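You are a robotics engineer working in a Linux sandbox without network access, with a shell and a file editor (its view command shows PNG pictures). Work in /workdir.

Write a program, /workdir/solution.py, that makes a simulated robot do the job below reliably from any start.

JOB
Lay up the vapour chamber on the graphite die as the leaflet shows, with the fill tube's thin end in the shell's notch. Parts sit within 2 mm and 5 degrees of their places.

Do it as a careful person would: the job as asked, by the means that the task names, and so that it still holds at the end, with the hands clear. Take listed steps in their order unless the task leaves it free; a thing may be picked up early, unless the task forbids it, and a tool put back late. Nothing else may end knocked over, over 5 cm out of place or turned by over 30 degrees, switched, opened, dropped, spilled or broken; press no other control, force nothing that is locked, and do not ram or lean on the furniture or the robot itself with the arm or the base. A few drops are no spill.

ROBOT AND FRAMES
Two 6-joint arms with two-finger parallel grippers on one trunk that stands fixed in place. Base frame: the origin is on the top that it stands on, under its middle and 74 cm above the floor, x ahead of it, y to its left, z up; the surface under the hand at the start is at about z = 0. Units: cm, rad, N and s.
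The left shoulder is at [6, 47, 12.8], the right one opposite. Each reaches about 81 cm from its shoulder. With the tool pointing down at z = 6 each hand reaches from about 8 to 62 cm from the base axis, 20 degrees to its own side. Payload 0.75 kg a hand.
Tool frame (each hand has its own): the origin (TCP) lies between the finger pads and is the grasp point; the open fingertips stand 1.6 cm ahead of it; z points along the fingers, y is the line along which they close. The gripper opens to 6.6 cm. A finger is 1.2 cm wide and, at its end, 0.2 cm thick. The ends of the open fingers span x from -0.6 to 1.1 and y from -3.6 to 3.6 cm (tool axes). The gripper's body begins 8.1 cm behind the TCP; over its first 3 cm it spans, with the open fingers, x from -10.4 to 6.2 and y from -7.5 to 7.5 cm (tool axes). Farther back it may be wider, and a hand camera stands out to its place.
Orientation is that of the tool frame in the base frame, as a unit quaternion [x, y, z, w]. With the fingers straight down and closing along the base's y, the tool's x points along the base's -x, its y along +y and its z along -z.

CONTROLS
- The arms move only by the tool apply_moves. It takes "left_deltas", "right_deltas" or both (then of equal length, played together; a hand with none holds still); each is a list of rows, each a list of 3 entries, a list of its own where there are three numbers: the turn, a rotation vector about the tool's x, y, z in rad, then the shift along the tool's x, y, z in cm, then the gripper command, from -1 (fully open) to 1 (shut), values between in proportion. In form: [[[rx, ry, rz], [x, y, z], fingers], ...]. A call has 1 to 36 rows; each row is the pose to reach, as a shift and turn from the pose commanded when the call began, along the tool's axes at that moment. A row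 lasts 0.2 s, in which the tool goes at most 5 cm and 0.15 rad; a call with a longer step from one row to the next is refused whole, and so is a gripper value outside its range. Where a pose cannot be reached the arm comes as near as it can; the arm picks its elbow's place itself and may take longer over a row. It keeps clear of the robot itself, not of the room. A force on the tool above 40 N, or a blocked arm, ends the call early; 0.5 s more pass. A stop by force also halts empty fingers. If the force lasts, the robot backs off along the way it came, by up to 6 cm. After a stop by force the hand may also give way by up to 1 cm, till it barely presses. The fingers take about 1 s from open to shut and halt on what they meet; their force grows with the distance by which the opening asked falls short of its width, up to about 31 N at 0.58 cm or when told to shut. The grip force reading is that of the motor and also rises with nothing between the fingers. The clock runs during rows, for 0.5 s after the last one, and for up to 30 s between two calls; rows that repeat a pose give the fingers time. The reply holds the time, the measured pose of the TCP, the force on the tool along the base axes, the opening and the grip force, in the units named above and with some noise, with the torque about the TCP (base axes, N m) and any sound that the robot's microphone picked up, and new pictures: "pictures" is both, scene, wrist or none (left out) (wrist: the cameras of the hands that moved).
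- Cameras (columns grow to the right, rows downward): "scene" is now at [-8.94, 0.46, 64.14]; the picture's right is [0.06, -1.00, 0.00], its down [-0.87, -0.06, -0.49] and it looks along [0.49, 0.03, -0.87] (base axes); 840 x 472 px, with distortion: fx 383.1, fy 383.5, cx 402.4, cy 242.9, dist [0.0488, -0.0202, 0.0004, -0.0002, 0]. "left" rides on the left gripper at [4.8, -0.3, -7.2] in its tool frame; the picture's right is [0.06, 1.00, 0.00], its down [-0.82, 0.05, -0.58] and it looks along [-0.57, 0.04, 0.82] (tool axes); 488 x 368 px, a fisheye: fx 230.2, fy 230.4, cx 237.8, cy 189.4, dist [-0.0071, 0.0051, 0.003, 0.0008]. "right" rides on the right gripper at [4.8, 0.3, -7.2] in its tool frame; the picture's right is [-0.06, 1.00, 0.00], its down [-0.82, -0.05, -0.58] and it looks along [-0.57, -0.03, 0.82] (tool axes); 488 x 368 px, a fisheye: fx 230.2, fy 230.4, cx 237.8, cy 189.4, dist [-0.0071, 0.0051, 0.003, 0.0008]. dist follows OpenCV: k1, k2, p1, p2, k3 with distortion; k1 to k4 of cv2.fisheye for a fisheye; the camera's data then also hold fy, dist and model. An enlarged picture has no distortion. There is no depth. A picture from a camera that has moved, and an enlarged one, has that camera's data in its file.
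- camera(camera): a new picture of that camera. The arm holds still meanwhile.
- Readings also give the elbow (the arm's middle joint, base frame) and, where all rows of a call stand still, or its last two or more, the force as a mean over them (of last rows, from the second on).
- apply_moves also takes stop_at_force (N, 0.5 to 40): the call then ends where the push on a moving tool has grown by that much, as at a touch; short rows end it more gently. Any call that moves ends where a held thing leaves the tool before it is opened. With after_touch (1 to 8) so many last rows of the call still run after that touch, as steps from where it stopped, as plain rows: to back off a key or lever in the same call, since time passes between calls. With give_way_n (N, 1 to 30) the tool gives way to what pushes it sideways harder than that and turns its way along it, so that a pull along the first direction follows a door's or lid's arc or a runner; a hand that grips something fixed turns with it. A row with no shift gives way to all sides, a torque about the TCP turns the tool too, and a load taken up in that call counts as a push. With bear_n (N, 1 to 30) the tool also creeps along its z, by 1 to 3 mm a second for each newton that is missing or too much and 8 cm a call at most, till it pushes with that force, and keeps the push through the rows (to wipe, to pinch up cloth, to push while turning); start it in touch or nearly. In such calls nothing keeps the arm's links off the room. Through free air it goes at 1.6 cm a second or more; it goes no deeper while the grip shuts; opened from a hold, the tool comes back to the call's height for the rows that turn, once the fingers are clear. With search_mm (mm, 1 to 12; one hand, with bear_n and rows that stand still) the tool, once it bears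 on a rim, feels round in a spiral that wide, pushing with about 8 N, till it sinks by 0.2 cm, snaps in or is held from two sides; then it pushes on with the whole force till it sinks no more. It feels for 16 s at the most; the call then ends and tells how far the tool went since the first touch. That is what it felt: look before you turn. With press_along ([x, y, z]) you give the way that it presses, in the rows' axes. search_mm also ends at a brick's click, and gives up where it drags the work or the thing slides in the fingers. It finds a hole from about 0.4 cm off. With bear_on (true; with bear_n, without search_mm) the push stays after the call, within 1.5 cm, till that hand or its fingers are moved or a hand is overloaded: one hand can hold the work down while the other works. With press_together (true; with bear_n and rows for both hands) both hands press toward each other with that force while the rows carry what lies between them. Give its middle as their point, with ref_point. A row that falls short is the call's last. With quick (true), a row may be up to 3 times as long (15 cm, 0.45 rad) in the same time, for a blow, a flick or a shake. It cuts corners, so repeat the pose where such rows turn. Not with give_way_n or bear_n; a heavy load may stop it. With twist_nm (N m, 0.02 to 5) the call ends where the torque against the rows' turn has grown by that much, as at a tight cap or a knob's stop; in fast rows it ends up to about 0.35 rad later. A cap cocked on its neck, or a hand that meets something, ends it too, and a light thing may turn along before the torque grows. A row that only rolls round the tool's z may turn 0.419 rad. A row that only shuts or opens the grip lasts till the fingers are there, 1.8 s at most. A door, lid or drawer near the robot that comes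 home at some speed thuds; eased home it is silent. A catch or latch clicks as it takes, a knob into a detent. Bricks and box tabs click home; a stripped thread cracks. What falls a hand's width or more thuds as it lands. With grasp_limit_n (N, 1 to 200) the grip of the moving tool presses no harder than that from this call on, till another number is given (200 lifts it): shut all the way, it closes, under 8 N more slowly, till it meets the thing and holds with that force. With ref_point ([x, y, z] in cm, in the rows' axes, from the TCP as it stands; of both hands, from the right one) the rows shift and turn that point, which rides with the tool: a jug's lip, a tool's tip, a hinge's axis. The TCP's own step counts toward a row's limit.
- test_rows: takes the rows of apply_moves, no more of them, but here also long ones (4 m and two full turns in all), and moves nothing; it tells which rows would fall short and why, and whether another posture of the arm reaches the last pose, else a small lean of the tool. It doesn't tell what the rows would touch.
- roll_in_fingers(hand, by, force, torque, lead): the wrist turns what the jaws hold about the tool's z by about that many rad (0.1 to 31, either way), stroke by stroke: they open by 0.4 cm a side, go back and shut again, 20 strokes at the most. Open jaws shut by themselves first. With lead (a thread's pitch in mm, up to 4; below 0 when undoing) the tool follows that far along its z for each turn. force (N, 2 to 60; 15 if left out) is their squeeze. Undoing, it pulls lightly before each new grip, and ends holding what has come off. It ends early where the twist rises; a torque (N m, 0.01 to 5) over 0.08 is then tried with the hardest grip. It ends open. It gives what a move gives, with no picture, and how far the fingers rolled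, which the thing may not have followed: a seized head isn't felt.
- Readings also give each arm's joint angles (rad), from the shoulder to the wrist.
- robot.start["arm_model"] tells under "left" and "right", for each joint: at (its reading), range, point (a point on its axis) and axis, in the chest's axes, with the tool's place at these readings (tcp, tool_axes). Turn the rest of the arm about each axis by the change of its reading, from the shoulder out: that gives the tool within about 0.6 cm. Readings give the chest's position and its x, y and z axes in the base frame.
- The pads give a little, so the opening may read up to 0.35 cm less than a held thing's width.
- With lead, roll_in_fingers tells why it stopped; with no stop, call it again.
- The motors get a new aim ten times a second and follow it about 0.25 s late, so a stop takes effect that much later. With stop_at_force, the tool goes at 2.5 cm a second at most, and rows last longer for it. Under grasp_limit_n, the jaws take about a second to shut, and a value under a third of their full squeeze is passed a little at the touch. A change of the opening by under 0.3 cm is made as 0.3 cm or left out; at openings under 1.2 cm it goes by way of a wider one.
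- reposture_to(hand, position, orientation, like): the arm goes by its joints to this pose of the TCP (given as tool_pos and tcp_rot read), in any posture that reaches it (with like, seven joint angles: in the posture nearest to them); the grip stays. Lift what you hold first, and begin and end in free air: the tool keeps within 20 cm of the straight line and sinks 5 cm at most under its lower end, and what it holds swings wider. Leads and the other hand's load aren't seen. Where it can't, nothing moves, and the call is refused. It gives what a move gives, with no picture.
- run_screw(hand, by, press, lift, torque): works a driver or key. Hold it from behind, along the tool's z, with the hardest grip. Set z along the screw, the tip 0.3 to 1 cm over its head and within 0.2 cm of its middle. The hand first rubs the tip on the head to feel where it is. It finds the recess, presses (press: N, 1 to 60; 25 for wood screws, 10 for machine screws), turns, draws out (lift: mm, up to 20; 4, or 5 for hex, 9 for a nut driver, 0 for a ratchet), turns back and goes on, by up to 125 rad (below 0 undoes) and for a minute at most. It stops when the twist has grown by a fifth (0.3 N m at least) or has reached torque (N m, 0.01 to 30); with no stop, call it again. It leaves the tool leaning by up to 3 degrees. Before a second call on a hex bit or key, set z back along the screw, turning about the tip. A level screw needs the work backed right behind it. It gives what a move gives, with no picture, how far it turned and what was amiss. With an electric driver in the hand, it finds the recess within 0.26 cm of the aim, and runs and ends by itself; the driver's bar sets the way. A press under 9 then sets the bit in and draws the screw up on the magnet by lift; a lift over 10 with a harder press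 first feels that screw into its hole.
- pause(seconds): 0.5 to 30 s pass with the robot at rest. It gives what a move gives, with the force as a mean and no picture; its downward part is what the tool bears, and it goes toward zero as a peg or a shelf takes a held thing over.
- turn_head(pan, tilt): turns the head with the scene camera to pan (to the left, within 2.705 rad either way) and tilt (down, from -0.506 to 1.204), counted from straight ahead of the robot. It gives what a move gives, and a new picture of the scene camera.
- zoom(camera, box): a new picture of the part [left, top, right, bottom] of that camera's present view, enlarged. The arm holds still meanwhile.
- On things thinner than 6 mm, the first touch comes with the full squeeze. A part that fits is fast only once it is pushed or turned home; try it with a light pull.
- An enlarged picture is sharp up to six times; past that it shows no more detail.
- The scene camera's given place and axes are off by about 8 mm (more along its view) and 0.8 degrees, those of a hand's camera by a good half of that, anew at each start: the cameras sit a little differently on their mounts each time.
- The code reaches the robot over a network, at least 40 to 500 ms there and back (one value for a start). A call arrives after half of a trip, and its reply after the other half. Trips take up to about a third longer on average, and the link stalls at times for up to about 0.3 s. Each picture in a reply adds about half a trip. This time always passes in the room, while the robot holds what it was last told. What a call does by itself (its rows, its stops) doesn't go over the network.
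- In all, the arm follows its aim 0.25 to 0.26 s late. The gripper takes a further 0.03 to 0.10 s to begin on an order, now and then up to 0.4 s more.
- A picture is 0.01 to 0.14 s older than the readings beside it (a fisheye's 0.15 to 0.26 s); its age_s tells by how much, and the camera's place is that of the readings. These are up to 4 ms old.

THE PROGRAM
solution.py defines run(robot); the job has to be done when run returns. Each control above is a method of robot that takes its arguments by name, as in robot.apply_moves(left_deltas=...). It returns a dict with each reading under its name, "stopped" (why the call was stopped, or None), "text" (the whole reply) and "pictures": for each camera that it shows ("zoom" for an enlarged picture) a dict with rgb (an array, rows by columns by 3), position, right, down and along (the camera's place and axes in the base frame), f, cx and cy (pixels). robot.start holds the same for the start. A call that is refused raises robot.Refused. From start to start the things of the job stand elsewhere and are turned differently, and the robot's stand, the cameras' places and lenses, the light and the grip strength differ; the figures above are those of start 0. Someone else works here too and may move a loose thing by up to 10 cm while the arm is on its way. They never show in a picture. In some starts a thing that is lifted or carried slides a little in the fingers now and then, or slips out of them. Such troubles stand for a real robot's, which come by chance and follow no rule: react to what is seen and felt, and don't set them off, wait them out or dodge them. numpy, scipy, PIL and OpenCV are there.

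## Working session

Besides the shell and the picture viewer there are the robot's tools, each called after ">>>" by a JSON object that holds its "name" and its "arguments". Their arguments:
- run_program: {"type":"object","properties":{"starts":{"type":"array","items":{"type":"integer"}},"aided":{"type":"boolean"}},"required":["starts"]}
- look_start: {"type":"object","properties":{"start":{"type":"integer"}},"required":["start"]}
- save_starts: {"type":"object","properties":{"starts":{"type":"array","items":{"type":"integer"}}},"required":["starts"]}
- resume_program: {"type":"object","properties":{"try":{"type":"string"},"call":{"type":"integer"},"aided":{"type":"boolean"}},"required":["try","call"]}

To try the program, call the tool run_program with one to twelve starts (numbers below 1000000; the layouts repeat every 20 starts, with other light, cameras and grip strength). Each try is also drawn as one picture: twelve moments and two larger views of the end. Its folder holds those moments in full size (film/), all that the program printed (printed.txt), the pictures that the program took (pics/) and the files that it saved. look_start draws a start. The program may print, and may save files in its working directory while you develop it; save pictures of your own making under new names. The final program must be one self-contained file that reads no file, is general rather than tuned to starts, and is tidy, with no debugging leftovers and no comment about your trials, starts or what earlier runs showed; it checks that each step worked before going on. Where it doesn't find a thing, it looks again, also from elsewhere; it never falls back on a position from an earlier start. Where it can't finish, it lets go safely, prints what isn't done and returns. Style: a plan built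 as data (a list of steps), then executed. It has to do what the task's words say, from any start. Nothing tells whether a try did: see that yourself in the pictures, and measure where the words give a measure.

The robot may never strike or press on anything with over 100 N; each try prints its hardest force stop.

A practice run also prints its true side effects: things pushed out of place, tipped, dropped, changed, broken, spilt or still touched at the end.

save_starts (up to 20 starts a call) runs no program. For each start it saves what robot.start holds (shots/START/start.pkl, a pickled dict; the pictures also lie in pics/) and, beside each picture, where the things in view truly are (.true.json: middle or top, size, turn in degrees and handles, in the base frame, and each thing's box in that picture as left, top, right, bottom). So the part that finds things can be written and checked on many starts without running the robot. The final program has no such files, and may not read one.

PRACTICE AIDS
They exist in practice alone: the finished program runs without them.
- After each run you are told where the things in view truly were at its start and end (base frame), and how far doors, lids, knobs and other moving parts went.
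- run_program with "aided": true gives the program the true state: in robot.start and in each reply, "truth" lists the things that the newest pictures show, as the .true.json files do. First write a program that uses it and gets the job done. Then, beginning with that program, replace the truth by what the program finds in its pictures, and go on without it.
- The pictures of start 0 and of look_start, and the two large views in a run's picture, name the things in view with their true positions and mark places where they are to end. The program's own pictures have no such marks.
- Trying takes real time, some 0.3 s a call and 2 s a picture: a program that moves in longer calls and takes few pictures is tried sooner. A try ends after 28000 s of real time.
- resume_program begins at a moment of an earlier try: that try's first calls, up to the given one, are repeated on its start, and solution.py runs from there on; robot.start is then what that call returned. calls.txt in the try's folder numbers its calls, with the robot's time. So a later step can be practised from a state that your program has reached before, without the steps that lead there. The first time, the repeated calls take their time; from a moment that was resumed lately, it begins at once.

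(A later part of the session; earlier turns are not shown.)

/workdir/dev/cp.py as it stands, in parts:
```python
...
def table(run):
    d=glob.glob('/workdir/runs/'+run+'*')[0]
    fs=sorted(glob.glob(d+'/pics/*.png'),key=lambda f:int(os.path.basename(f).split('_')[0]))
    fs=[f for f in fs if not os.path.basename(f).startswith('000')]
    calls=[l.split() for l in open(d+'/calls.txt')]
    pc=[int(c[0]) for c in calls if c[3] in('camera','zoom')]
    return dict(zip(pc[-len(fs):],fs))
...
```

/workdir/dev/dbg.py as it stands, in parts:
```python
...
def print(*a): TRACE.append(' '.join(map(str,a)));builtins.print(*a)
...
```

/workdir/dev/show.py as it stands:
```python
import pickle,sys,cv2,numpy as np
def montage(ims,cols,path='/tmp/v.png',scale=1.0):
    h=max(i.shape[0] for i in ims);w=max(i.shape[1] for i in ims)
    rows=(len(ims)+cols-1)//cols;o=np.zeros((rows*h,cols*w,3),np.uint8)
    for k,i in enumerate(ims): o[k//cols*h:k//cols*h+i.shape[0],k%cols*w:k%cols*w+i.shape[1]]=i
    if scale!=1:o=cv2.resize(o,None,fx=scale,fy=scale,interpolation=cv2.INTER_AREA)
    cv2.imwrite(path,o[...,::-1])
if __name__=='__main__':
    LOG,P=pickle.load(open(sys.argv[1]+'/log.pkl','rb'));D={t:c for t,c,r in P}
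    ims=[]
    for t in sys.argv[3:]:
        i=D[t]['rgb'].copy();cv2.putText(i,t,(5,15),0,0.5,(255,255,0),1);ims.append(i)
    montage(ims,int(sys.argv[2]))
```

```bash
cd /workdir/dev; cat p3_vision.py; cat dbg.py; cat drop.py; cat mkres.py; cat cp.py; cat dv.py
```

```text
# ---------------------------------------------------------------- edge fitting

SEEN = 0.3      # the share of a thing's edges that a picture has to bear out


class Body:
    """Something with a pose in the world: a part, a fixture, a finger or a camera."""

    def __init__(self, name, shape=None, frame=None):
        self.name, self.shape, self.frame = name, shape, frame

    @property
    def position(self):
        return self.frame[:3, 3]


class View:
    """One picture, with the lens that took it and the body of its camera."""

    WAYS = 8

    def __init__(self, picture, camera):
        self.camera, self.rgb = camera, picture["rgb"]
        self.height, self.width = self.rgb.shape[:2]
        self.focal = np.array([picture["f"], picture.get("fy", picture["f"])])
        self.centre = np.array([picture["cx"], picture["cy"]])
        self.fisheye = picture.get("model") == "fisheye"
        self.dist = picture.get("dist")
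        self.tone = cv2.GaussianBlur(np.sqrt(self.rgb.astype(np.float32) + 8), (0, 0), 0.7)
        self.levels = {}

    @staticmethod
    def stated_frame(picture):
        axes = np.array([picture["right"], picture["down"], picture["along"]]).T
        return pose(picture["position"], Rotation.from_matrix(axes).as_matrix())

    def lens(self, local):
        """Pixels of points given in the camera's axes."""
        side, depth = local[..., :2], local[..., 2:]
        if self.fisheye:
            radius = norm(side, -1)[..., None] + 1e-9
            angle = np.arctan2(radius, depth)
            plane = side * angle * np.polyval([*self.dist[::-1], 1], angle ** 2) / radius
        else:
            plane = side / np.maximum(depth, 1e-3)
            if self.dist is not None:
                k1, k2, p1, p2, k3 = self.dist
                square = (plane ** 2).sum(axis=-1, keepdims=True).clip(0, 3)
                skew = 2 * (plane @ [p2, p1])[..., None] * plane + square * [p2, p1]
                plane = plane * np.polyval([k3, k2, k1, 1], square) + skew
        return plane * self.focal + self.centre

    def pixels(self, points):
        return self.lens(apply(inverse(self.camera.frame), points))

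    def inside(self, pixels, border=4):
        within = ((pixels > border) & (pixels < (self.width - border, self.height - border)))
        lit = norm((pixels - self.centre) / self.focal, -1) < (1.05 if self.fisheye else 9)
        return within.all(axis=-1) & lit

    def sample(self, pixels, image=None):
        pixels = pixels.astype(np.float32)
        return cv2.remap(self.tone if image is None else image, pixels[..., 0], pixels[..., 1],
                         cv2.INTER_LINEAR, borderMode=cv2.BORDER_REPLICATE)

    def edge_maps(self, blur):
        """For each direction of an edge's normal, how near an edge of that direction is."""
        if 0 not in self.levels:
            self.levels[0] = directed_edges(self.tone, self.WAYS)
        if blur not in self.levels:
            widened = [cv2.dilate(edges, disc(blur)) for edges in self.levels[0]]
            maps = np.array([cv2.GaussianBlur(m, (0, 0), blur / 2) for m in widened])
            # The border stands for all that lies outside the picture, so it must favour nothing.
            maps[:, [0, -1]] = maps[:, :, [0, -1]] = maps.mean()
            self.levels[blur] = maps
        return self.levels[blur]


def disc(width):
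    return cv2.getStructuringElement(cv2.MORPH_ELLIPSE, (int(width) | 1,) * 2)


def directed_edges(tone, ways):
    gx, gy = (cv2.Sobel(tone, cv2.CV_32F, *order, scale=1 / 8) for order in ((1, 0), (0, 1)))
    xx, xy, yy = (cv2.blur(p.mean(axis=2), (3, 3)) for p in (gx * gx, gx * gy, gy * gy))
    power = np.hypot(xx - yy, 2 * xy)
    strength = np.sqrt(power)
    strength = (strength / (strength + 0.25)) ** 2
    doubled = np.arctan2(2 * xy, xx - yy)
    return np.array([strength * np.cos(doubled - 2 * np.pi * k / ways).clip(0) ** 2
                     for k in range(ways)], np.float32)


class Trace:
    """The edges of one body that one view should show."""

    SPACING = 3.0

    def __init__(self, view, body, others):
        self.view, self.body = view, body
        eye = view.camera.position
        points, tangents = body.shape.edges(apply(inverse(body.frame), eye))
        self.points, self.tangents = points, tangents
        pixels, _, stretch = self.project()
        count = np.floor(np.cumsum(stretch * Shape.PITCH / self.SPACING))
        keep = np.flatnonzero((np.diff(count, prepend=-1) > 0) & view.inside(pixels))
        for other in [body] + [o for o in others if o is not body]:
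            back = inverse(other.frame)
            seen = ~other.shape.hides(apply(back @ body.frame, points[keep]), apply(back, eye),
                                      -0.012 if other is body else other.shape.halo)
            keep = keep[seen]
        self.points, self.tangents = points[keep], tangents[keep]
        self.targets = self.weights = self.misses = None

    def project(self):
        """Pixels, their edge normals, and the pixels per centimetre along the edge."""
        frame = inverse(self.view.camera.frame) @ self.body.frame
        pixels = self.view.lens(apply(frame, self.points))
        ahead = (self.view.lens(apply(frame, self.points + 1e-3 * self.tangents)) - pixels) / 1e-3
        return pixels, unit(ahead)[:, ::-1] * [1, -1], norm(ahead, 1)

    def slopes(self, normals):
        """How each point moves along its normal with a step of the body or of the camera."""
        points = apply(self.body.frame, self.points)
        pixels = self.view.pixels(points)
        shift = np.stack([((self.view.pixels(points + 1e-4 * e) - pixels) * normals).sum(axis=1)
                          for e in np.eye(3)], axis=1) / 1e-4
        camera = self.view.camera
        return {self.body: np.c_[shift, np.cross(points - self.body.position, shift)],
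                camera: -np.c_[shift, np.cross(points - camera.position, shift)]}

    def match(self, reach):
        """Finds the picture's edge nearest to each point, within reach pixels."""
        pixels, normals, _ = self.project()
        offsets = np.arange(-np.ceil(reach) - 2, np.ceil(reach) + 2.1, 0.5)
        lines = pixels[:, None] + offsets[:, None] * normals[:, None]
        sideways = normals[:, None, ::-1] * [1, -1]
        strips = [self.view.sample(lines + k * sideways) for k in (-1.2, 0, 1.2)]
        strip = sum(strips) / 3
        across = np.sqrt(((strip[:, 3:] - strip[:, :-3]) ** 2).mean(axis=2)) / 1.5
        askew = np.sqrt(((strips[2] - strips[0]) ** 2).mean(axis=2))[:, 2:-2] / 2.4
        before, peak, after = across[:, :-2], across[:, 1:-1], across[:, 2:]
        where = (offsets[2:-3] + 0.25
                 + 0.25 * (before - after) / np.minimum(before - 2 * peak + after, -1e-6))
        clear = (peak >= before) & (peak > after) & (askew[:, :-1] < 0.8 * peak)
        trust = np.where(clear, (peak / (peak + 0.12)) ** 2 * (peak > 0.06), 0)
        best = (trust * np.exp(-(where / reach) ** 2)).argmax(axis=1)
        rows = np.arange(len(best))
        self.misses = np.where(trust[rows, best] > 0, where[rows, best], 99).clip(-99, 99)
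        self.weights = trust[rows, best] * (np.abs(self.misses) < reach + 1)
        self.targets = pixels + self.misses[:, None] * normals
        # An edge of the picture belongs to the nearest of the model's parallel edges only.
        near = KDTree(pixels).query(self.targets, k=min(5, len(pixels)))[1]
        apart = self.targets[:, None] - pixels[near]
        rival = np.abs((apart * normals[near]).sum(axis=2))
        abreast = norm(apart, 2) ** 2 - rival ** 2 < self.SPACING ** 2 / 2
        parallel = np.abs((normals[:, None] * normals[near]).sum(axis=2)) > 0.9
        self.weights[(abreast & parallel & (rival < np.abs(self.misses)[:, None] - 0.4)).any(1)] = 0

    def support(self, within=1.2):
        """For each point, how surely it lies on an edge of the picture."""
        return self.weights * np.exp(-(self.misses / within) ** 2 / 2)


def traces_of(views, bodies, others):
    traces = [Trace(view, body, others) for view in views for body in bodies]
    return [trace for trace in traces if len(trace.points) > 2]


def refine(traces, priors, reaches=(3, 2, 1.5, 1.5)):
    """Moves the bodies in priors, {body: (frame, covariance)}, until the traces lie on edges.

    Returns the covariance of their steps, in the order of priors.
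    """
    slots = {body: slice(6 * i, 6 * i + 6) for i, body in enumerate(priors)}
    stiffness = block_diag(*[np.linalg.inv(doubt) for _, doubt in priors.values()])
    for reach in reaches:
        for trace in traces:
            trace.match(reach)
        for _ in range(3):
            matrix = stiffness.copy()
            pull = stiffness @ np.concatenate([gap(frame, body.frame)
                                               for body, (frame, _) in priors.items()])
            for trace in traces:
                pixels, normals, _ = trace.project()
                trace.misses = ((trace.targets - pixels) * normals).sum(axis=1)
                weights = trace.weights / (1 + (trace.misses / (0.35 * reach)) ** 2) ** 2
                slopes = np.zeros((len(pixels), len(pull)))
                for body, block in trace.slopes(normals).items():
                    if body in slots:
                        slopes[:, slots[body]] = block
                matrix += (slopes.T * weights) @ slopes
                pull += slopes.T @ (weights * trace.misses)
            step = np.linalg.solve(matrix, pull)
            for body, slot in slots.items():
                body.frame = nudge(body.frame, step[slot])
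    return np.linalg.inv(matrix)


def search(traces, body, doubt, count=500):
    """Moves body (a thing or a camera) to the best edge match that its covariance allows."""
    if not traces:
        return
    firmness = np.linalg.inv(doubt)
    random = np.random.default_rng(0)
    total = sum(len(trace.points) for trace in traces)
    stride = max(1, total // 250)
    stiffness, jobs = np.zeros((6, 6)), []
    for trace in traces:
        _, normals, _ = trace.project()
        slopes = trace.slopes(normals)[body]
        stiffness += slopes.T @ slopes / total
        ways = np.round(np.arctan2(normals[:, 1], normals[:, 0]) / np.pi * View.WAYS)
        jobs.append((trace.view, apply(trace.body.frame, trace.points[::stride]),
                     ways[::stride].astype(int) % View.WAYS))

    def scores(steps, blur):
        turns, result = turn(steps[:, 3:]), 0
        for view, points, ways in jobs:
            if view.camera is body:
                moved = (points - body.position - steps[:, None, :3]) @ turns
            else:
                moved = (points - body.position) @ turns.transpose(0, 2, 1) + steps[:, None, :3]
            u, v = view.pixels(moved + body.position).round().astype(int).transpose(2, 0, 1)
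            maps = view.edge_maps(blur)
            result += maps[ways, v.clip(0, view.height - 1), u.clip(0, view.width - 1)].sum(axis=1)
        return result * stride / total - 0.003 * ((steps @ firmness) * steps).sum(axis=1)

    scatter = np.sqrt(np.trace(stiffness @ doubt))
    steps = random.normal(size=(3 * count, 6)) @ np.linalg.cholesky(doubt).T
    steps[0] = 0
    for blur in [b for b in (24, 12, 6) if b < scatter] + [3, 1.5]:
        jitter = np.linalg.cholesky(np.linalg.inv(stiffness * (2 / blur) ** 2 + 6 * firmness))
        for _ in range(3):
            best = steps[np.argsort(-scores(steps, blur))[:count // 20]]
            best[-1] = 0    # the starting pose keeps its chance in every round
            offspring = np.repeat(best, 19, axis=0)
            steps = np.vstack([best, offspring + random.normal(size=offspring.shape) @ jitter.T])
    body.frame = nudge(body.frame, steps[scores(steps, 1.5).argmax()])


def agreement(traces):
    """The share of the traced edges that the pictures bear out."""
    count = sum(len(trace.points) for trace in traces)
    return sum(trace.support().sum() for trace in traces) / count if count else 0.0


def matched(view, bodies, others):
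    traces = traces_of([view], bodies, others)
    for trace in traces:
        trace.match(2)
    return traces


def evidence(view, body, others, credit=0.0):
    """How much better the picture is explained with the body than without; below zero if worse.

    Edges of the picture that other things explain do not count for the body, and hiding their
    absent edges earns it no more than credit.
    """
    others = [other for other in others if other is not body]
    own, size = matched(view, [body], others), len(Trace(view, body, []).points)
    if not own or size < 20:
        return -1.0
    before, after = matched(view, others, others), matched(view, others, others + [body])
    claimed = np.vstack([(-99, -99)] + [trace.targets[trace.support() > SEEN] for trace in after])
    apart = own[0].targets - claimed[KDTree(claimed).query(own[0].targets)[1]]
    fresh = (norm(apart, 1) > 5) | (np.abs((apart * own[0].project()[1]).sum(axis=1)) > 1)
    merits = [sum((trace.support() - SEEN).sum() for trace in both) for both in (after, before)]
    gained = (own[0].support() - SEEN)[fresh].sum()
    return gained / size + min(credit, (merits[0] - merits[1]) / size)


def fit(views, body, others, doubt, reaches=(3, 2, 1.5, 1.5)):
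    """Fits one thing to the pictures, starting from its present pose; returns the agreement."""
    start = body.frame
    search(traces_of(views, [body], others), body, doubt)
    refine(traces_of(views, [body], others), {body: (start, doubt)}, reaches[:2])
    traces = traces_of(views, [body], others)
    refine(traces, {body: (start, doubt)}, reaches[2:])
    return agreement(traces)


import pickle,time,traceback
np.set_printoptions(precision=2,suppress=True,linewidth=190)
REC=[];CLOCK=[0];NCALL=[0];LOOKS=[];SURVEYS=[]
class Tap:
    def __init__(s,r): s._r=r;s.start=r.start;s.Refused=r.Refused;REC.append(('start',{},r.start))
    def __getattr__(s,n):
        f=getattr(s._r,n)
        def g(**k):
            try: o=f(**k)
            except s.Refused as e: say('REFUSED',n,e);raise
            REC.append((n,k,o));NCALL[0]+=1
            if 'clock' in o: CLOCK[0]=o['clock']
            if o.get('stopped'): say('STOPPED',o['stopped'])
            ex=[l for l in o.get('text','').split('\n') if l.strip() and not l.startswith(('left_','right_','clock','chest','head','stopped')) and 'joints allow' not in l and 'stops so far' not in l and n not in('zoom','camera','pause')]
            if ex: say('TEXT',n,ex)
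            return o
        return g
import builtins;TRACE=[]
def say(*a): TRACE.append(' '.join(map(str,('[%d %.0f]'%(NCALL[0],CLOCK[0]),*a))))
def print(*a): TRACE.append(' '.join(map(str,a)));builtins.print(*a)
def md(g): return '%s mm %s deg'%((g[:3]*10).round(1),np.degrees(g[3:]).round(1))
def wrapm(cls,name,static=False):
    def deco(w):
        f=getattr(cls,name);g=lambda *a,**k:w(f,*a,**k);setattr(cls,name,staticmethod(g) if static else g)
    return deco
def snap(b): return [(t.name,t.frame.copy(),t.fixed) for t in b.things]
@wrapm(Bench,'calibrate')
def _(f,b,h):
    t=h.to_tips;c=h.calibrated;f(b,h)
    if not c: say('calib',h.side,h.calibrated,'cam from tips',inverse(h.to_tips)[:3,3],md(gap(h.to_tips,t)))
@wrapm(Bench,'survey')
def _(f,b,*a,**k):
    n0=NCALL[0];before=snap(b);r=f(b,*a,**k);SURVEYS.append(dict(call=n0,end=NCALL[0],before=before,things=snap(b),eye=b.eye.frame))
    for t in b.things: say('  thing',t.name,t.position,round(np.degrees(yaw_of(t.frame)),1),'tilt %.0f'%np.degrees(tilt_of(t.frame)),'STRAY'*bool(t.stray),'fixed'*bool(t.fixed))
    return r
@wrapm(Bench,'settle')
def _(f,b,v,t):
    s=f(b,v,t);say('   fit',t.name,t.position,'yaw %.0f tilt %.0f'%(np.degrees(yaw_of(t.frame)),np.degrees(tilt_of(t.frame))),round(s,3));return s
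def _look(f,b,h,*a,**k):
    e=h.tips(h.joints);hold=h.hold;t0=time.time();n0=NCALL[0];before=snap(b);V=None
    try:
        V=f(b,h,*a,**k);return V
    finally:
        txt=''
        if V:
            for t in b.things:
                tr=traces_of([V],[t],b.solids()) if norm(t.position-h.jaws.position)<22 else []
                for x in tr: x.match(2)
                if tr and len(tr[0].points)>25: txt+=' %s:%.2f'%(t.name[:4],agreement(tr))
        LOOKS.append(dict(call=n0,end=NCALL[0],side=h.side,before=before,things=snap(b),camera=h.camera.frame,expected=e@inverse(h.to_tips),jaws=h.jaws.frame,opening=h.opening,held=b.things.index(h.held) if h.held in b.things else None,joints=h.joints))
        say('look',h.side[0],h.jaws.position,'innov',md(gap(h.jaws.frame,e)),txt,('hold '+str(h.hold[:3,3])+' d '+md(gap(h.hold,hold))+(' MISS '+md(gap(h.held.frame,SEAT[0])) if SEAT else '')) if h.held else '','%.1fs'%(time.time()-t0))
SEAT=[]
wrapm(Bench,'look_at_die')(_look);wrapm(Bench,'look_at_part')(_look)
@wrapm(Hand,'stroke')
def _(f,h,frame,*a,**k):
    f(h,frame,*a,**k);say('   stroke',md(gap(h.jaws.frame,frame)))
@wrapm(Hand,'shift')
def _(f,h,d,*a,**k):
    j=h.jaws.frame;f(h,d,*a,**k);say('   shift %.2f'%d,md(gap(h.jaws.frame,j)),'F',REC[-1][2][h.side+'_wrist_force'])
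@wrapm(Hand,'wiggle')
def _(f,h,d,*a,**k):
    j=h.jaws.frame;f(h,d,*a,**k);say('   wiggle',d,md(gap(h.jaws.frame,j)),'F',REC[-1][2][h.side+'_wrist_force'])
@wrapm(Hand,'grip')
def _(f,h,o,**k):
    j=h.jaws.frame;f(h,o,**k);say('   grip %.1f'%o,'->',h.opening,REC[-1][2][h.side+'_gripper_force'],md(gap(h.jaws.frame,j)))
@wrapm(Job,'approach')
def _(f,j,p,h):
    g=j.grasp
    if h==TRAVEL_HEIGHT: say('PICK',p.name,g.hand.side,'cost %.2f'%g.cost,'tips',g.tips[:3,3],g.tips[:3,2],'at',p.position,'tilt %.0f'%np.degrees(tilt_of(p.frame)),'STRAY'*bool(p.stray))
    return f(j,p,h)
@wrapm(Job,'drag')
def _(f,j,p):
    say('DRAG',p.name,p.position);return f(j,p)
_cd=choose_drag
def choose_drag(b,h,p):
    t,s=_cd(b,h,p);w=p.frame@t;say('DRAG plan',w[:3,3],'z',w[:3,2],'y',w[:3,1],'shift',s,'room',room(b,p,w,0));return t,s
@wrapm(Job,'pick')
def _(f,j,p):
    say('   room %.2f'%room(j.bench,p,p.frame@j.grasp.tips,openings(p)[0]));return f(j,p)
@wrapm(Job,'lower')
def _(f,j,s,seat):
    r=f(j,s,seat);say('  lower',r);return r
@wrapm(Job,'carry')
def _(f,j,s,seat):
    SEAT[:]=[seat];say('PLACE',s.title,seat[:3,3]);return f(j,s,seat)
@wrapm(Job,'scan')
def _(f,j,*a):
    say('SCAN',*a);return f(j,*a)
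@wrapm(Job,'recover')
def _(f,j,**k):
    say('RECOVER',k)
    try: return f(j,**k)
    except Exception as e: say('recover failed',repr(e));raise
@wrapm(Job,'let_go',True)
def _(f,h):
    say('LET GO',h.held and h.held.position);return f(h)
_ev=evidence;EV=[]
def evidence(v,b,o,**k):
    e=_ev(v,b,o,**k);EV.append((e,b.frame));return e
@wrapm(Bench,'lies_reversed')
def _(f,b,v,p):
    m=[]
    for yaw in (0,np.pi):
        for t in matched(v,[Thing(p.name,p.frame@flat(0,0,0,yaw))],[x for x in b.solids() if x is not p]):
            m.append((t.support()-SEEN)[np.abs(np.abs(t.points[:,0])-p.kind.mark_x)<0.45].sum())
    say('      way round own, twin',np.array(m));return f(b,v,p)
@wrapm(Job,'is_seated')
def _(f,j,st,p,seat):
    r=f(j,st,p,seat);say('VERIFY',p.name,r,*['| %.2f %s'%(e[0],md(gap(e[1],seat))) for e in EV[-2:]]);return r
_run=run
def run(robot):
    t0=time.time()
    try: _run(Tap(robot))
    except Exception: print(traceback.format_exc())
    finally:
        say('real %.0f s'%(time.time()-t0));open('trace.txt','w').write('\n'.join(TRACE)+'\n');pickle.dump((REC,LOOKS,SURVEYS),open('rec.pkl','wb'))
FULL={'shell':'milled shell','wick':'holed wick','ring':'sintered ring','tube':'fill tube','sheet':'closing sheet','block':'pressure block','weight':'ring weight'}
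CUR=[None]
def truth(name):
    for n,k,o in REC[::-1][:30]:
        t=o.get('truth')
        t=t.get('things') if isinstance(t,dict) else t
        r=[(x['centre'],x['yaw'],x['tilt']) for x in t or [] if x['name']==FULL[name]]
        if r: return r
@wrapm(Job,'attempt')
def _(f,j,s,n):
    CUR[0]=s.part
    if n and truth(s.part): say('TRUTH',s.part,truth(s.part))
    return f(j,s,n)
_cand=candidates
def candidates(v,k,h,b,a,c,m=5):
    r=_cand(v,k,h,b,a,c,m)
    if CUR[0]: say('   cand h %.1f'%h,np.array(a).ravel().round(),*['%.2f@%s'%(s,f[:2,3].round(1)) for s,f in r[:4]])
    return r


# forced drops (practice only)
import zlib
DROP=dict(done=set(),armed=None)
_go=Hand.go
def go(h,*stops,**k):
    if DROP['armed'] is not None and h.held and norm(h.arm.tool(stops[-1])[:2,3]-h.arm.tool(h.joints)[:2,3])>3:
        share=DROP['armed'];DROP['armed']=None
        path=h.line(h.joints,stops[-1]);_go(h,path[min(len(path)-1,int(share*len(path)))])
        say('FORCED DROP',h.held.name,'share %.2f'%share,h.held.position)
        h.fingers=float(max(-1,1-2*(h.opening+0.9)/FULL_OPENING));h.play([h.aim]*3);h.fingers=1.0;h.play([h.aim]*6)
        raise Interrupted('forced drop')
    return _go(h,*stops,**k)
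Hand.go=go
@wrapm(Job,'carry')
def _(f,j,s,seat):
    if s.title not in DROP['done']:
        DROP['done'].add(s.title);r=np.random.default_rng(zlib.crc32((s.title+str(j.bench.stated[0,3])).encode()))
        if s.part in DROPS: DROP['armed']=r.uniform(0,1)
    return f(j,s,seat)
DROPS=('shell','wick','ring','tube','sheet','block','weight')
"""mkres.py run:surveyEndCall:stepIndex[:nsteps] ... -> res.py (practice only)"""
import sys,pickle,base64,zlib,glob
S={}
for a in sys.argv[1:]:
    r,c,k,*n=a.split(':');d=glob.glob('../runs/'+r+'*')[0]
    REC,LOOKS,SURV=pickle.load(open(d+'/rec.pkl','rb'))
    s=[x for x in SURV if x['end']==int(c)][0];call=s['call']
    while REC[call][0] in('zoom','camera'): call-=1
    i=[i for i in range(SURV[0]['call']+1,SURV[0]['end']+1) if REC[i][0]=='camera'][0]
    S[round(REC[call][2]['clock'])]=dict(start=REC[0][2],first=REC[i][2]['pictures']['scene'],things0=SURV[0]['things'],s=s,step=int(k),n=int(n[0]) if n else 1)
    print('resume',d.split('/')[-1],'call',call,'clock',REC[call][2]['clock'],[l for l in open(d+'/calls.txt') if l.split()[0].strip('.:')==str(call)][0][:100])
open('res.py','w').write('''

import base64,zlib
STATES=pickle.loads(zlib.decompress(base64.b64decode(%r)))
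def _run(robot):
    now=robot.start;st=STATES[min(STATES,key=lambda c:abs(c-now['clock']))];robot.start=st['start'];REC[0]=('start',{},st['start'])
    job=Job(robot);b=job.bench;b.eye.frame=st['s']['eye'];b.touched=True
    b.ground=Ground(View(st['first'],b.eye),b.colour,[Thing(n,f) for n,f,x in st['things0']])
    for n,f,x in st['s']['before']:
        t=Thing(n,f);t.fixed=x;b.things.append(t)
    for n in set(PARTS):
        if b.missing(n): b.lost_at[n]=[f[:2,3] for m,f,x in st['s']['things'] if m==n][-1:] or [b.things[0].position[:2]]
    for h in b.hands: h.read(now);h.repose(h.joints);h.parked=True
    job.survey()
    for step in PLAN[st['step']:st['step']+st['n']]:
        if not job.do(step): print('Not done: '+step.title);break
    job.clear_hands()
'''%base64.b64encode(zlib.compress(pickle.dumps(S))).decode())
"""pictures of a run by call number: cp.py run size cols n n ... (or a-b for all hand zooms in a range)"""
import glob,cv2,sys,os
from show import montage
def table(run):
    d=glob.glob('/workdir/runs/'+run+'*')[0]
    fs=sorted(glob.glob(d+'/pics/*.png'),key=lambda f:int(os.path.basename(f).split('_')[0]))
    fs=[f for f in fs if not os.path.basename(f).startswith('000')]
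    calls=[l.split() for l in open(d+'/calls.txt')]
    pc=[int(c[0]) for c in calls if c[3] in('camera','zoom')]
    return dict(zip(pc[-len(fs):],fs))
if __name__=='__main__':
    M=table(sys.argv[1]);S=int(sys.argv[2]);ns=[]
    for a in sys.argv[4:]:
        if '-' in a:
            lo,hi=map(int,a.split('-'));ns+=[n for n in M if lo<=n<=hi and n-1 in M and M[n-1].endswith(('left.png','right.png')) and n+1 not in M]
        else: ns.append(int(a))
    ims=[]
    for n in ns:
        im=cv2.imread(M[n])[...,::-1];k=S/max(im.shape[:2]);im=cv2.resize(im,None,fx=k,fy=k,interpolation=cv2.INTER_AREA).copy()
        cv2.putText(im,str(n)+(M[n-1][-9:-4] if n-1 in M else ''),(3,12),0,.4,(255,255,0),1);ims.append(im)
    montage(ims,int(sys.argv[3]))
import pickle,sys,time,os
D=os.path.dirname(os.path.abspath(__file__))
for f in sorted(x for x in os.listdir(D) if x[0]=='p' and x[1].isdigit()): exec(open(D+'/'+f).read())
np.set_printoptions(precision=3,suppress=True,linewidth=170)
from show import montage
def overlay(view,traces,label='',k=1):
    im=cv2.resize(view.rgb,None,fx=k,fy=k,interpolation=cv2.INTER_CUBIC).copy()
    for t in traces:
        if t.view is not view: continue
        px=(t.project()[0]+.5)*k-.5
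        for i,p in enumerate(px):
            ok=t.misses is not None and abs(t.misses[i])<1.2 and t.weights[i]>0
            cv2.circle(im,tuple(int(x) for x in (p*4).round()),3,(0,255,0) if ok else (255,0,0),-1,cv2.LINE_AA,2)
    cv2.putText(im,label,(5,15),0,0.5,(255,255,0),1)
    return im
```

```bash
cd /workdir/dev; ls ../runs | tail -25; ls ../runs/027_start53*/ ; cat ../runs/027_start53*/printed.txt | head -40; sed -n 195,235p ../runs/027_start53*/calls.txt | cut -c1-150; python3 cp.py 027_start53 330 4 195-230
```

```text
024_start35
024_start38
025_start33
026_start40
026_start41
026_start42
026_start43
026_start44
026_start45
026_start46
026_start47
026_start48
026_start49
026_start50
026_start51
027_start52
027_start53
027_start54
027_start55
027_start56
027_start57
027_start58
027_start60
027_start64
027_start67
calls.txt
film
film.png
pics
printed.txt
solution.py
ring on post 2: the ring is not on its seat
ring on post 2: the ring is not where it was
ring on post 2: the ring does not go down onto its seat
ring on post 2: the ring does not go down onto its seat
ring on post 2: the ring is not on its seat
ring on post 2: the ring is not on its seat
ring on post 2: the ring is not on its seat
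ring on post 2: the ring is not where it was
ring on post 2: the ring is not on its seat
ring on post 2: the right hand does not come to rest where it should
ring on post 2: the ring is not on its seat
ring on post 2: the ring is not where it was
Not done: ring on post 2; ring on post 3; fill tube in the forks and the notch; closing sheet on the pins; pressure block on the pins; ring weight on the block's peg
195 266.6 s pause
196 266.7 s camera
197 266.9 s zoom
198 270.6 s apply_moves
199 272.4 s apply_moves
200 273.6 s pause
201 273.6 s camera
202 273.8 s zoom
203 277.6 s apply_moves
204 279.4 s apply_moves
205 281.2 s apply_moves
206 283.0 s apply_moves
207 284.8 s apply_moves
208 286.8 s apply_moves
209 288.6 s apply_moves
210 290.4 s apply_moves
211 291.6 s pause
212 291.7 s camera
213 291.9 s zoom
214 295.0 s apply_moves
215 296.2 s pause
216 296.3 s camera
217 296.4 s zoom
218 299.6 s apply_moves
219 300.8 s apply_moves
220 302.0 s apply_moves
221 302.8 s apply_moves
222 304.4 s apply_moves
223 305.6 s pause
224 305.7 s camera
225 305.8 s zoom
226 309.4 s apply_moves
227 310.8 s apply_moves
228 311.6 s reposture_to
229 312.4 s apply_moves
230 316.6 s apply_moves
231 317.5 s reposture_to
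232 317.6 s camera
233 317.8 s zoom
234 318.4 s zoom
235 319.0 s zoom
```

View /tmp/v.png

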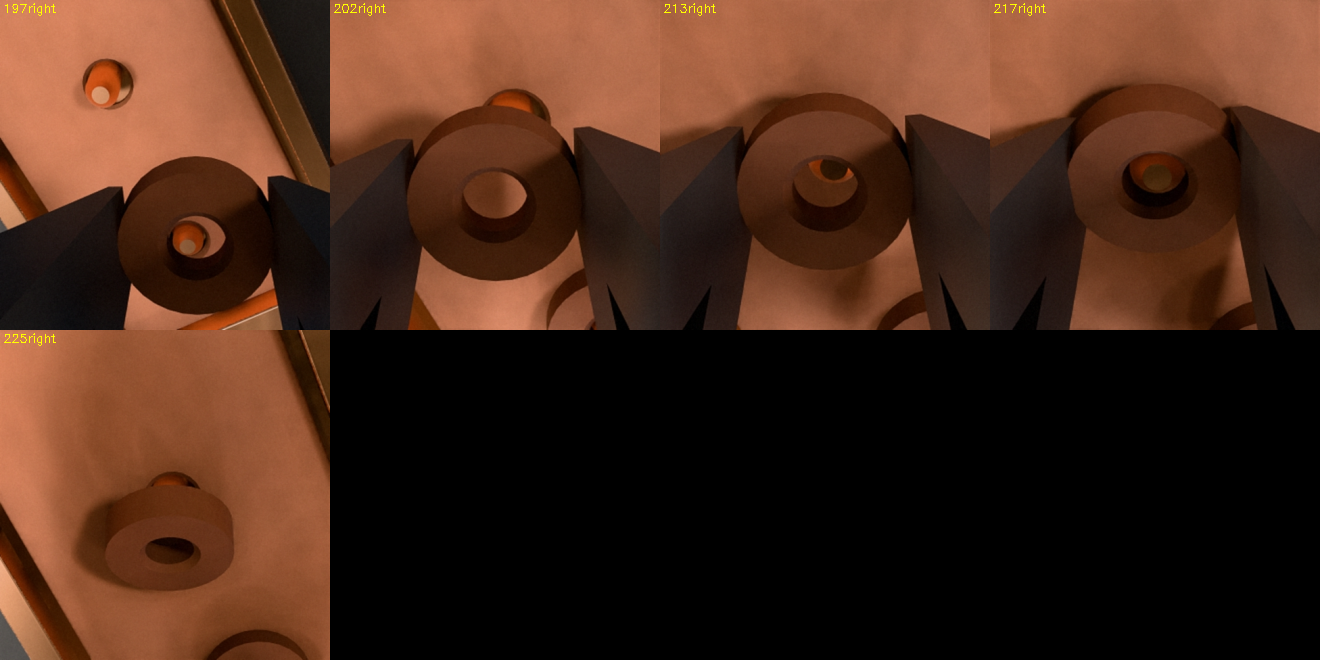

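```bash
cd /workdir/dev; python3 cp.py 027_start53 165 8 226-900; cp /tmp/v.png /tmp/v1.png; wc -l ../runs/027_start53/calls.txt; python3 - <<'E'
from cp import table
M=table('027_start60')
for n in M:
    if 485<n<530: print(n,M[n].split('/')[-1],end='; ')
E
cat ../runs/027_start60/printed.txt | head; python3 cp.py 027_start60 330 4 490 491 492 493 494 495 496 497 498 499 500 501
```

```text
1344 ../runs/027_start53/calls.txt
490 541_scene.png; 491 542_zoom.png; 492 543_zoom.png; 493 544_zoom.png; 494 545_zoom.png; 495 546_zoom.png; 496 548_zoom.png; 497 549_zoom.png; 498 550_zoom.png; 499 551_zoom.png; 500 552_zoom.png; 503 556_right.png; 504 557_zoom.png; 505 558_right.png; 506 559_zoom.png; 507 560_zoom.png; 508 561_zoom.png; 509 562_zoom.png; 510 563_zoom.png; 511 565_zoom.png; 512 566_zoom.png; 513 567_zoom.png; 514 568_zoom.png; 515 569_zoom.png; 516 570_zoom.png; 517 571_zoom.png; 518 572_zoom.png; 519 574_zoom.png; 522 577_right.png; 523 578_zoom.png; 524 579_right.png; 525 580_zoom.png; 526 581_zoom.png; 527 582_zoom.png; 528 583_zoom.png; 529 584_zoom.png; closing sheet on the pins: stopped in row 6 (left hand): the held thing left the tool; the commanded pose is now the measured one
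closing sheet on the pins: the fingers missed the sheet
ring weight on the block's peg: stopped in row 9 (right hand): the held thing left the tool; the commanded pose is now the measured one
ring weight on the block's peg: the weight is not where it was
ring weight on the block's peg: the weight is not where it was
ring weight on the block's peg: the weight is not where it was
ring weight on the block's peg: the weight is not where it was
ring weight on the block's peg: the weight is not where it was
ring weight on the block's peg: the weight is not where it was
ring weight on the block's peg: the weight is not where it wasTraceback (most recent call last):
  File "/workdir/dev/cp.py", line 19, in <module>
    im=cv2.imread(M[n])[...,::-1];k=S/max(im.shape[:2]);im=cv2.resize(im,None,fx=k,fy=k,interpolation=cv2.INTER_AREA).copy()
                  ~^^^
KeyError: 501
```

View /tmp/v1.png

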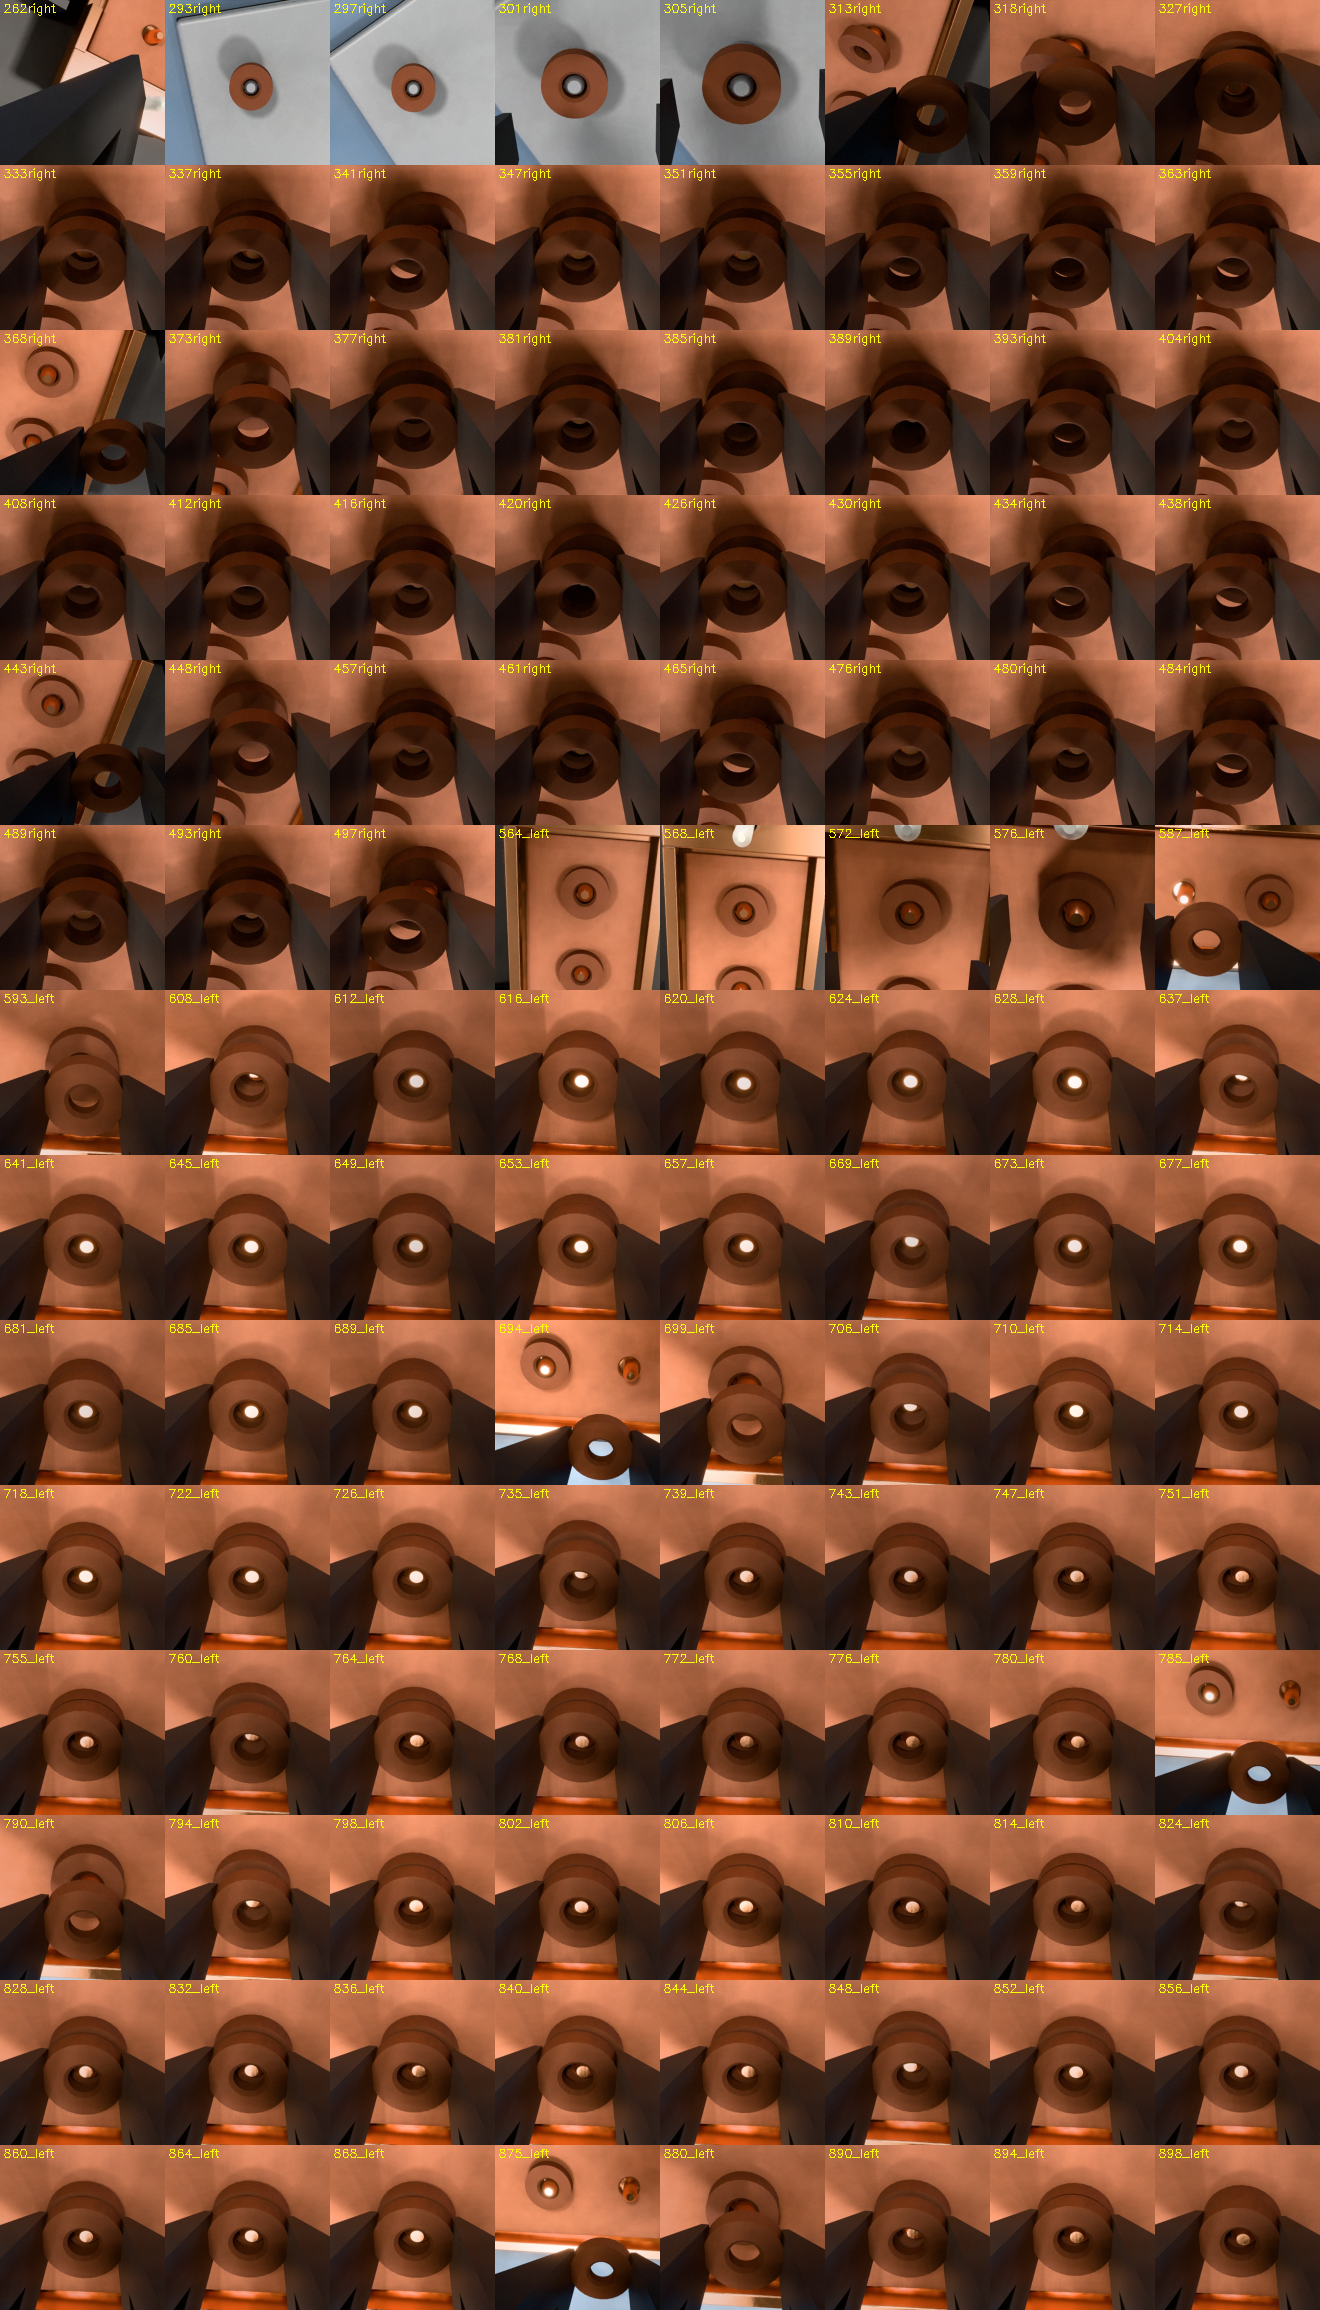

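View /tmp/v.png

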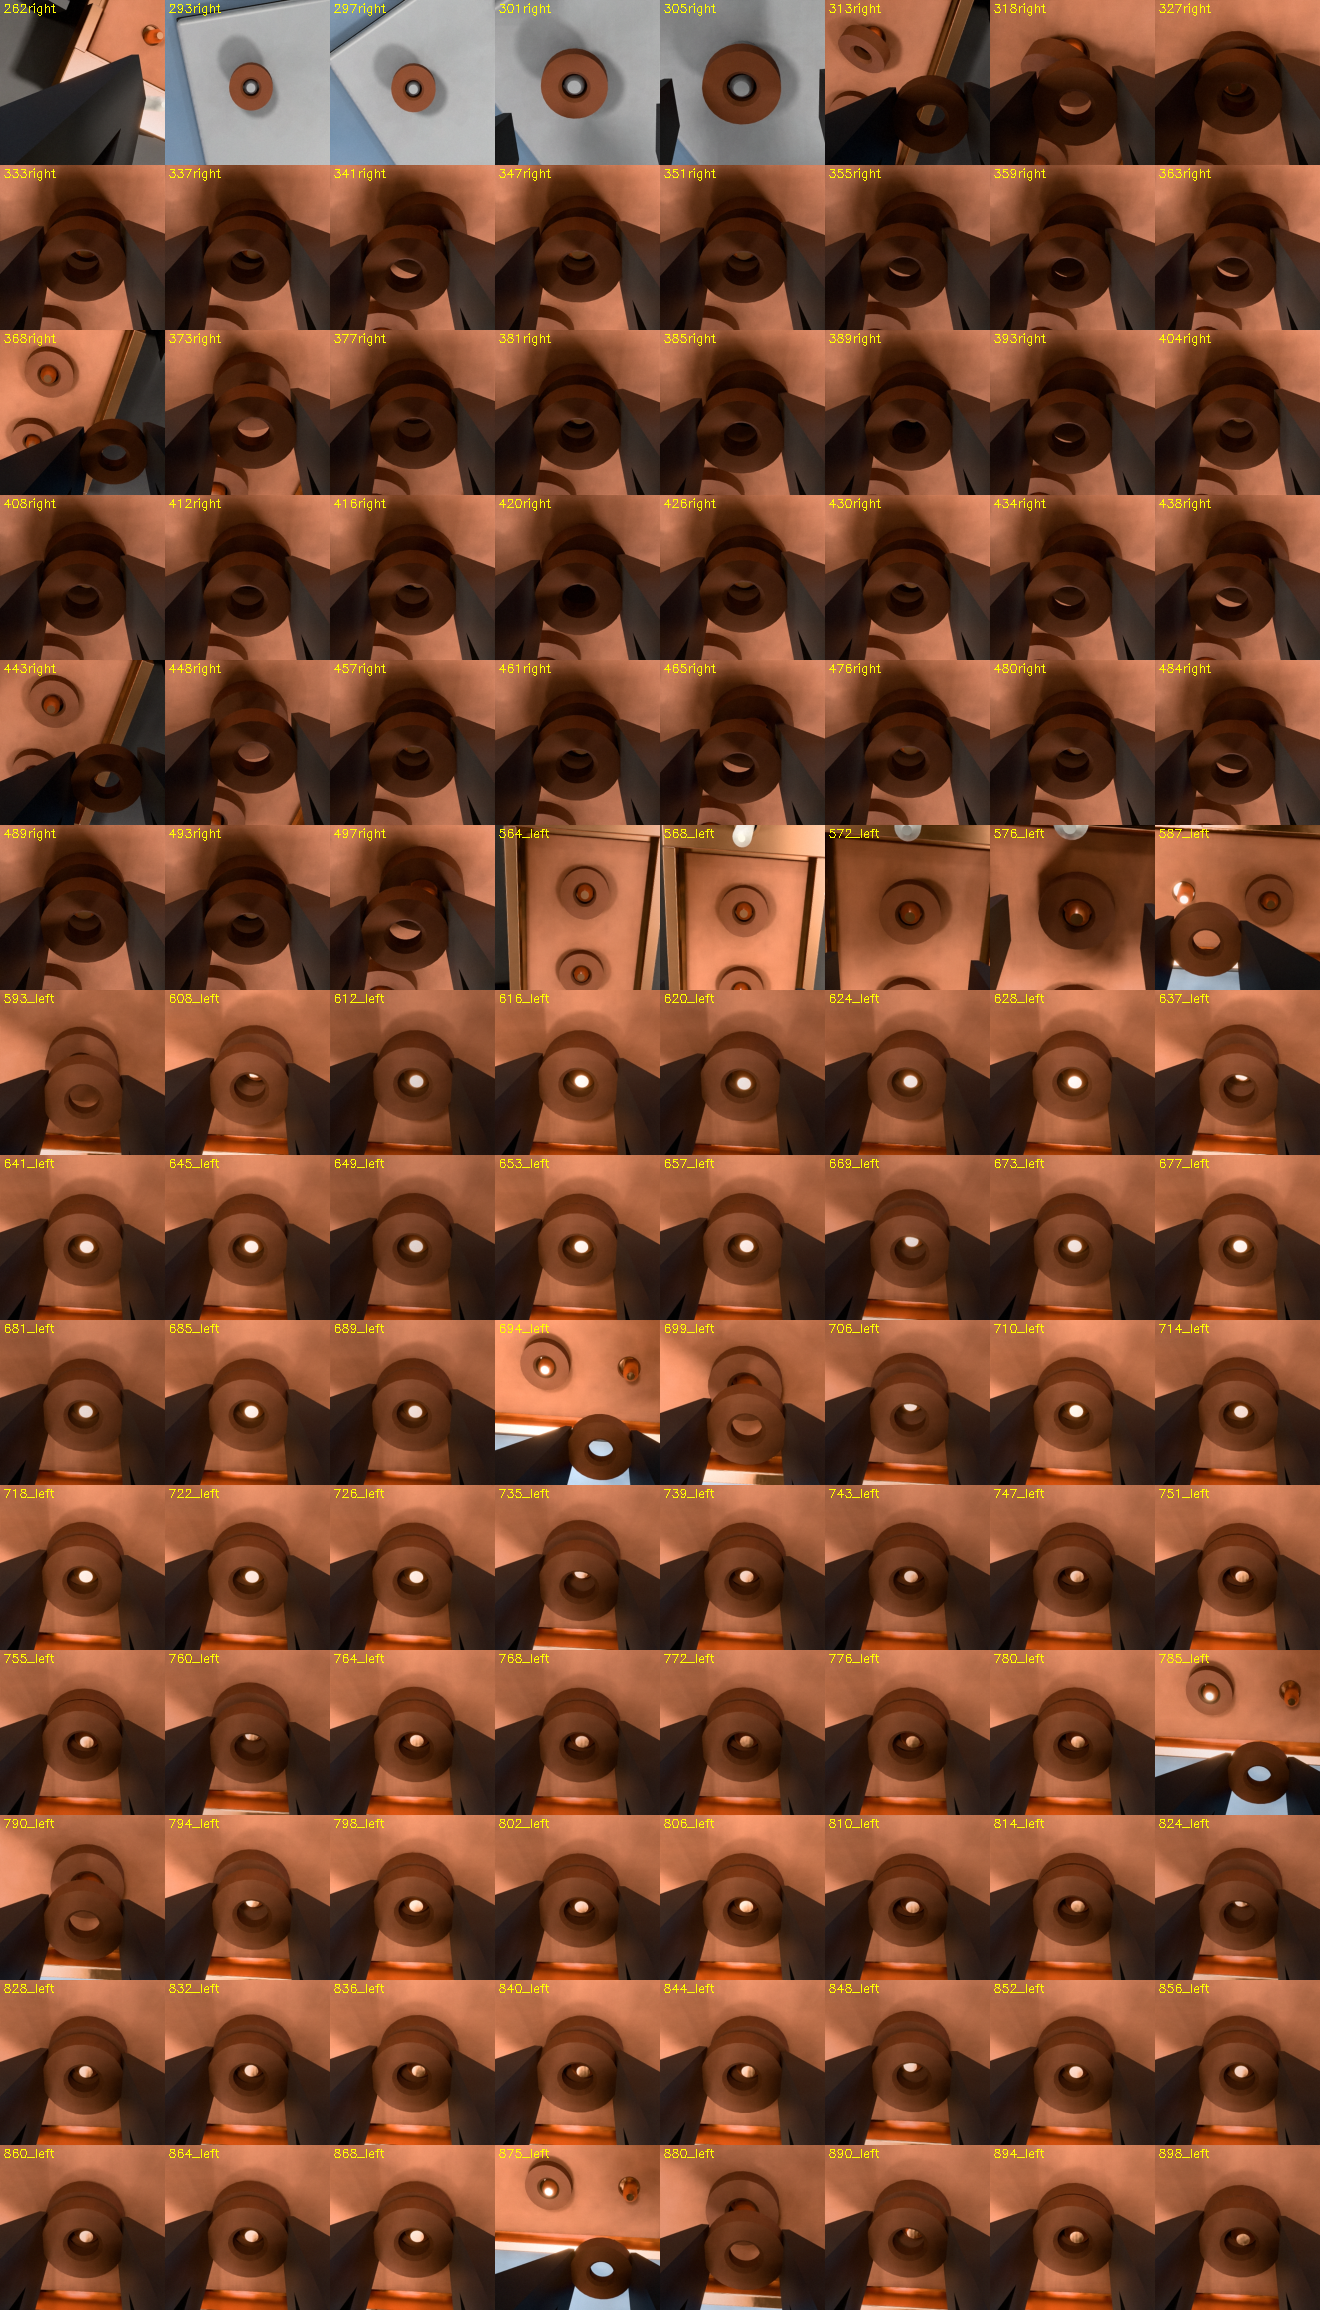

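```bash
cd /workdir/dev; python3 cp.py 027_start60 300 4 490 491 492 493 494 495 496 497 503 504 505 506; ls ../shots | tr '\n' ' '; cat ../runs/027_start60/pics/541_scene.json | head -c 700; sed -n 480,492p ../runs/027_start60/calls.txt
```

```text
0 1 10 11 12 13 14 15 16 17 18 19 2 3 4 5 6 7 8 9 {"position": [-10.03, -0.07, 63.24], "right": [-0.012, -0.9999, 0.0], "down": [-0.932, 0.0112, -0.3624], "along": [0.3623, -0.0043, -0.932], "f": 312.7, "cx": 402.4, "cy": 242.9, "fy": 313.0, "dist": [0.0488, -0.0202, 0.0004, -0.0002, 0], "model": "radial", "age_s": 0.045}480 838.9 s apply_moves
481 840.5 s apply_moves
482 841.5 s apply_moves
483 842.9 s apply_moves
484 844.4 s apply_moves
485 845.5 s apply_moves
486 847.5 s apply_moves
487 848.6 s reposture_to
488 852.2 s apply_moves
489 853.3 s reposture_to
490 853.6 s camera
491 854.1 s zoom
492 855.1 s zoom
```

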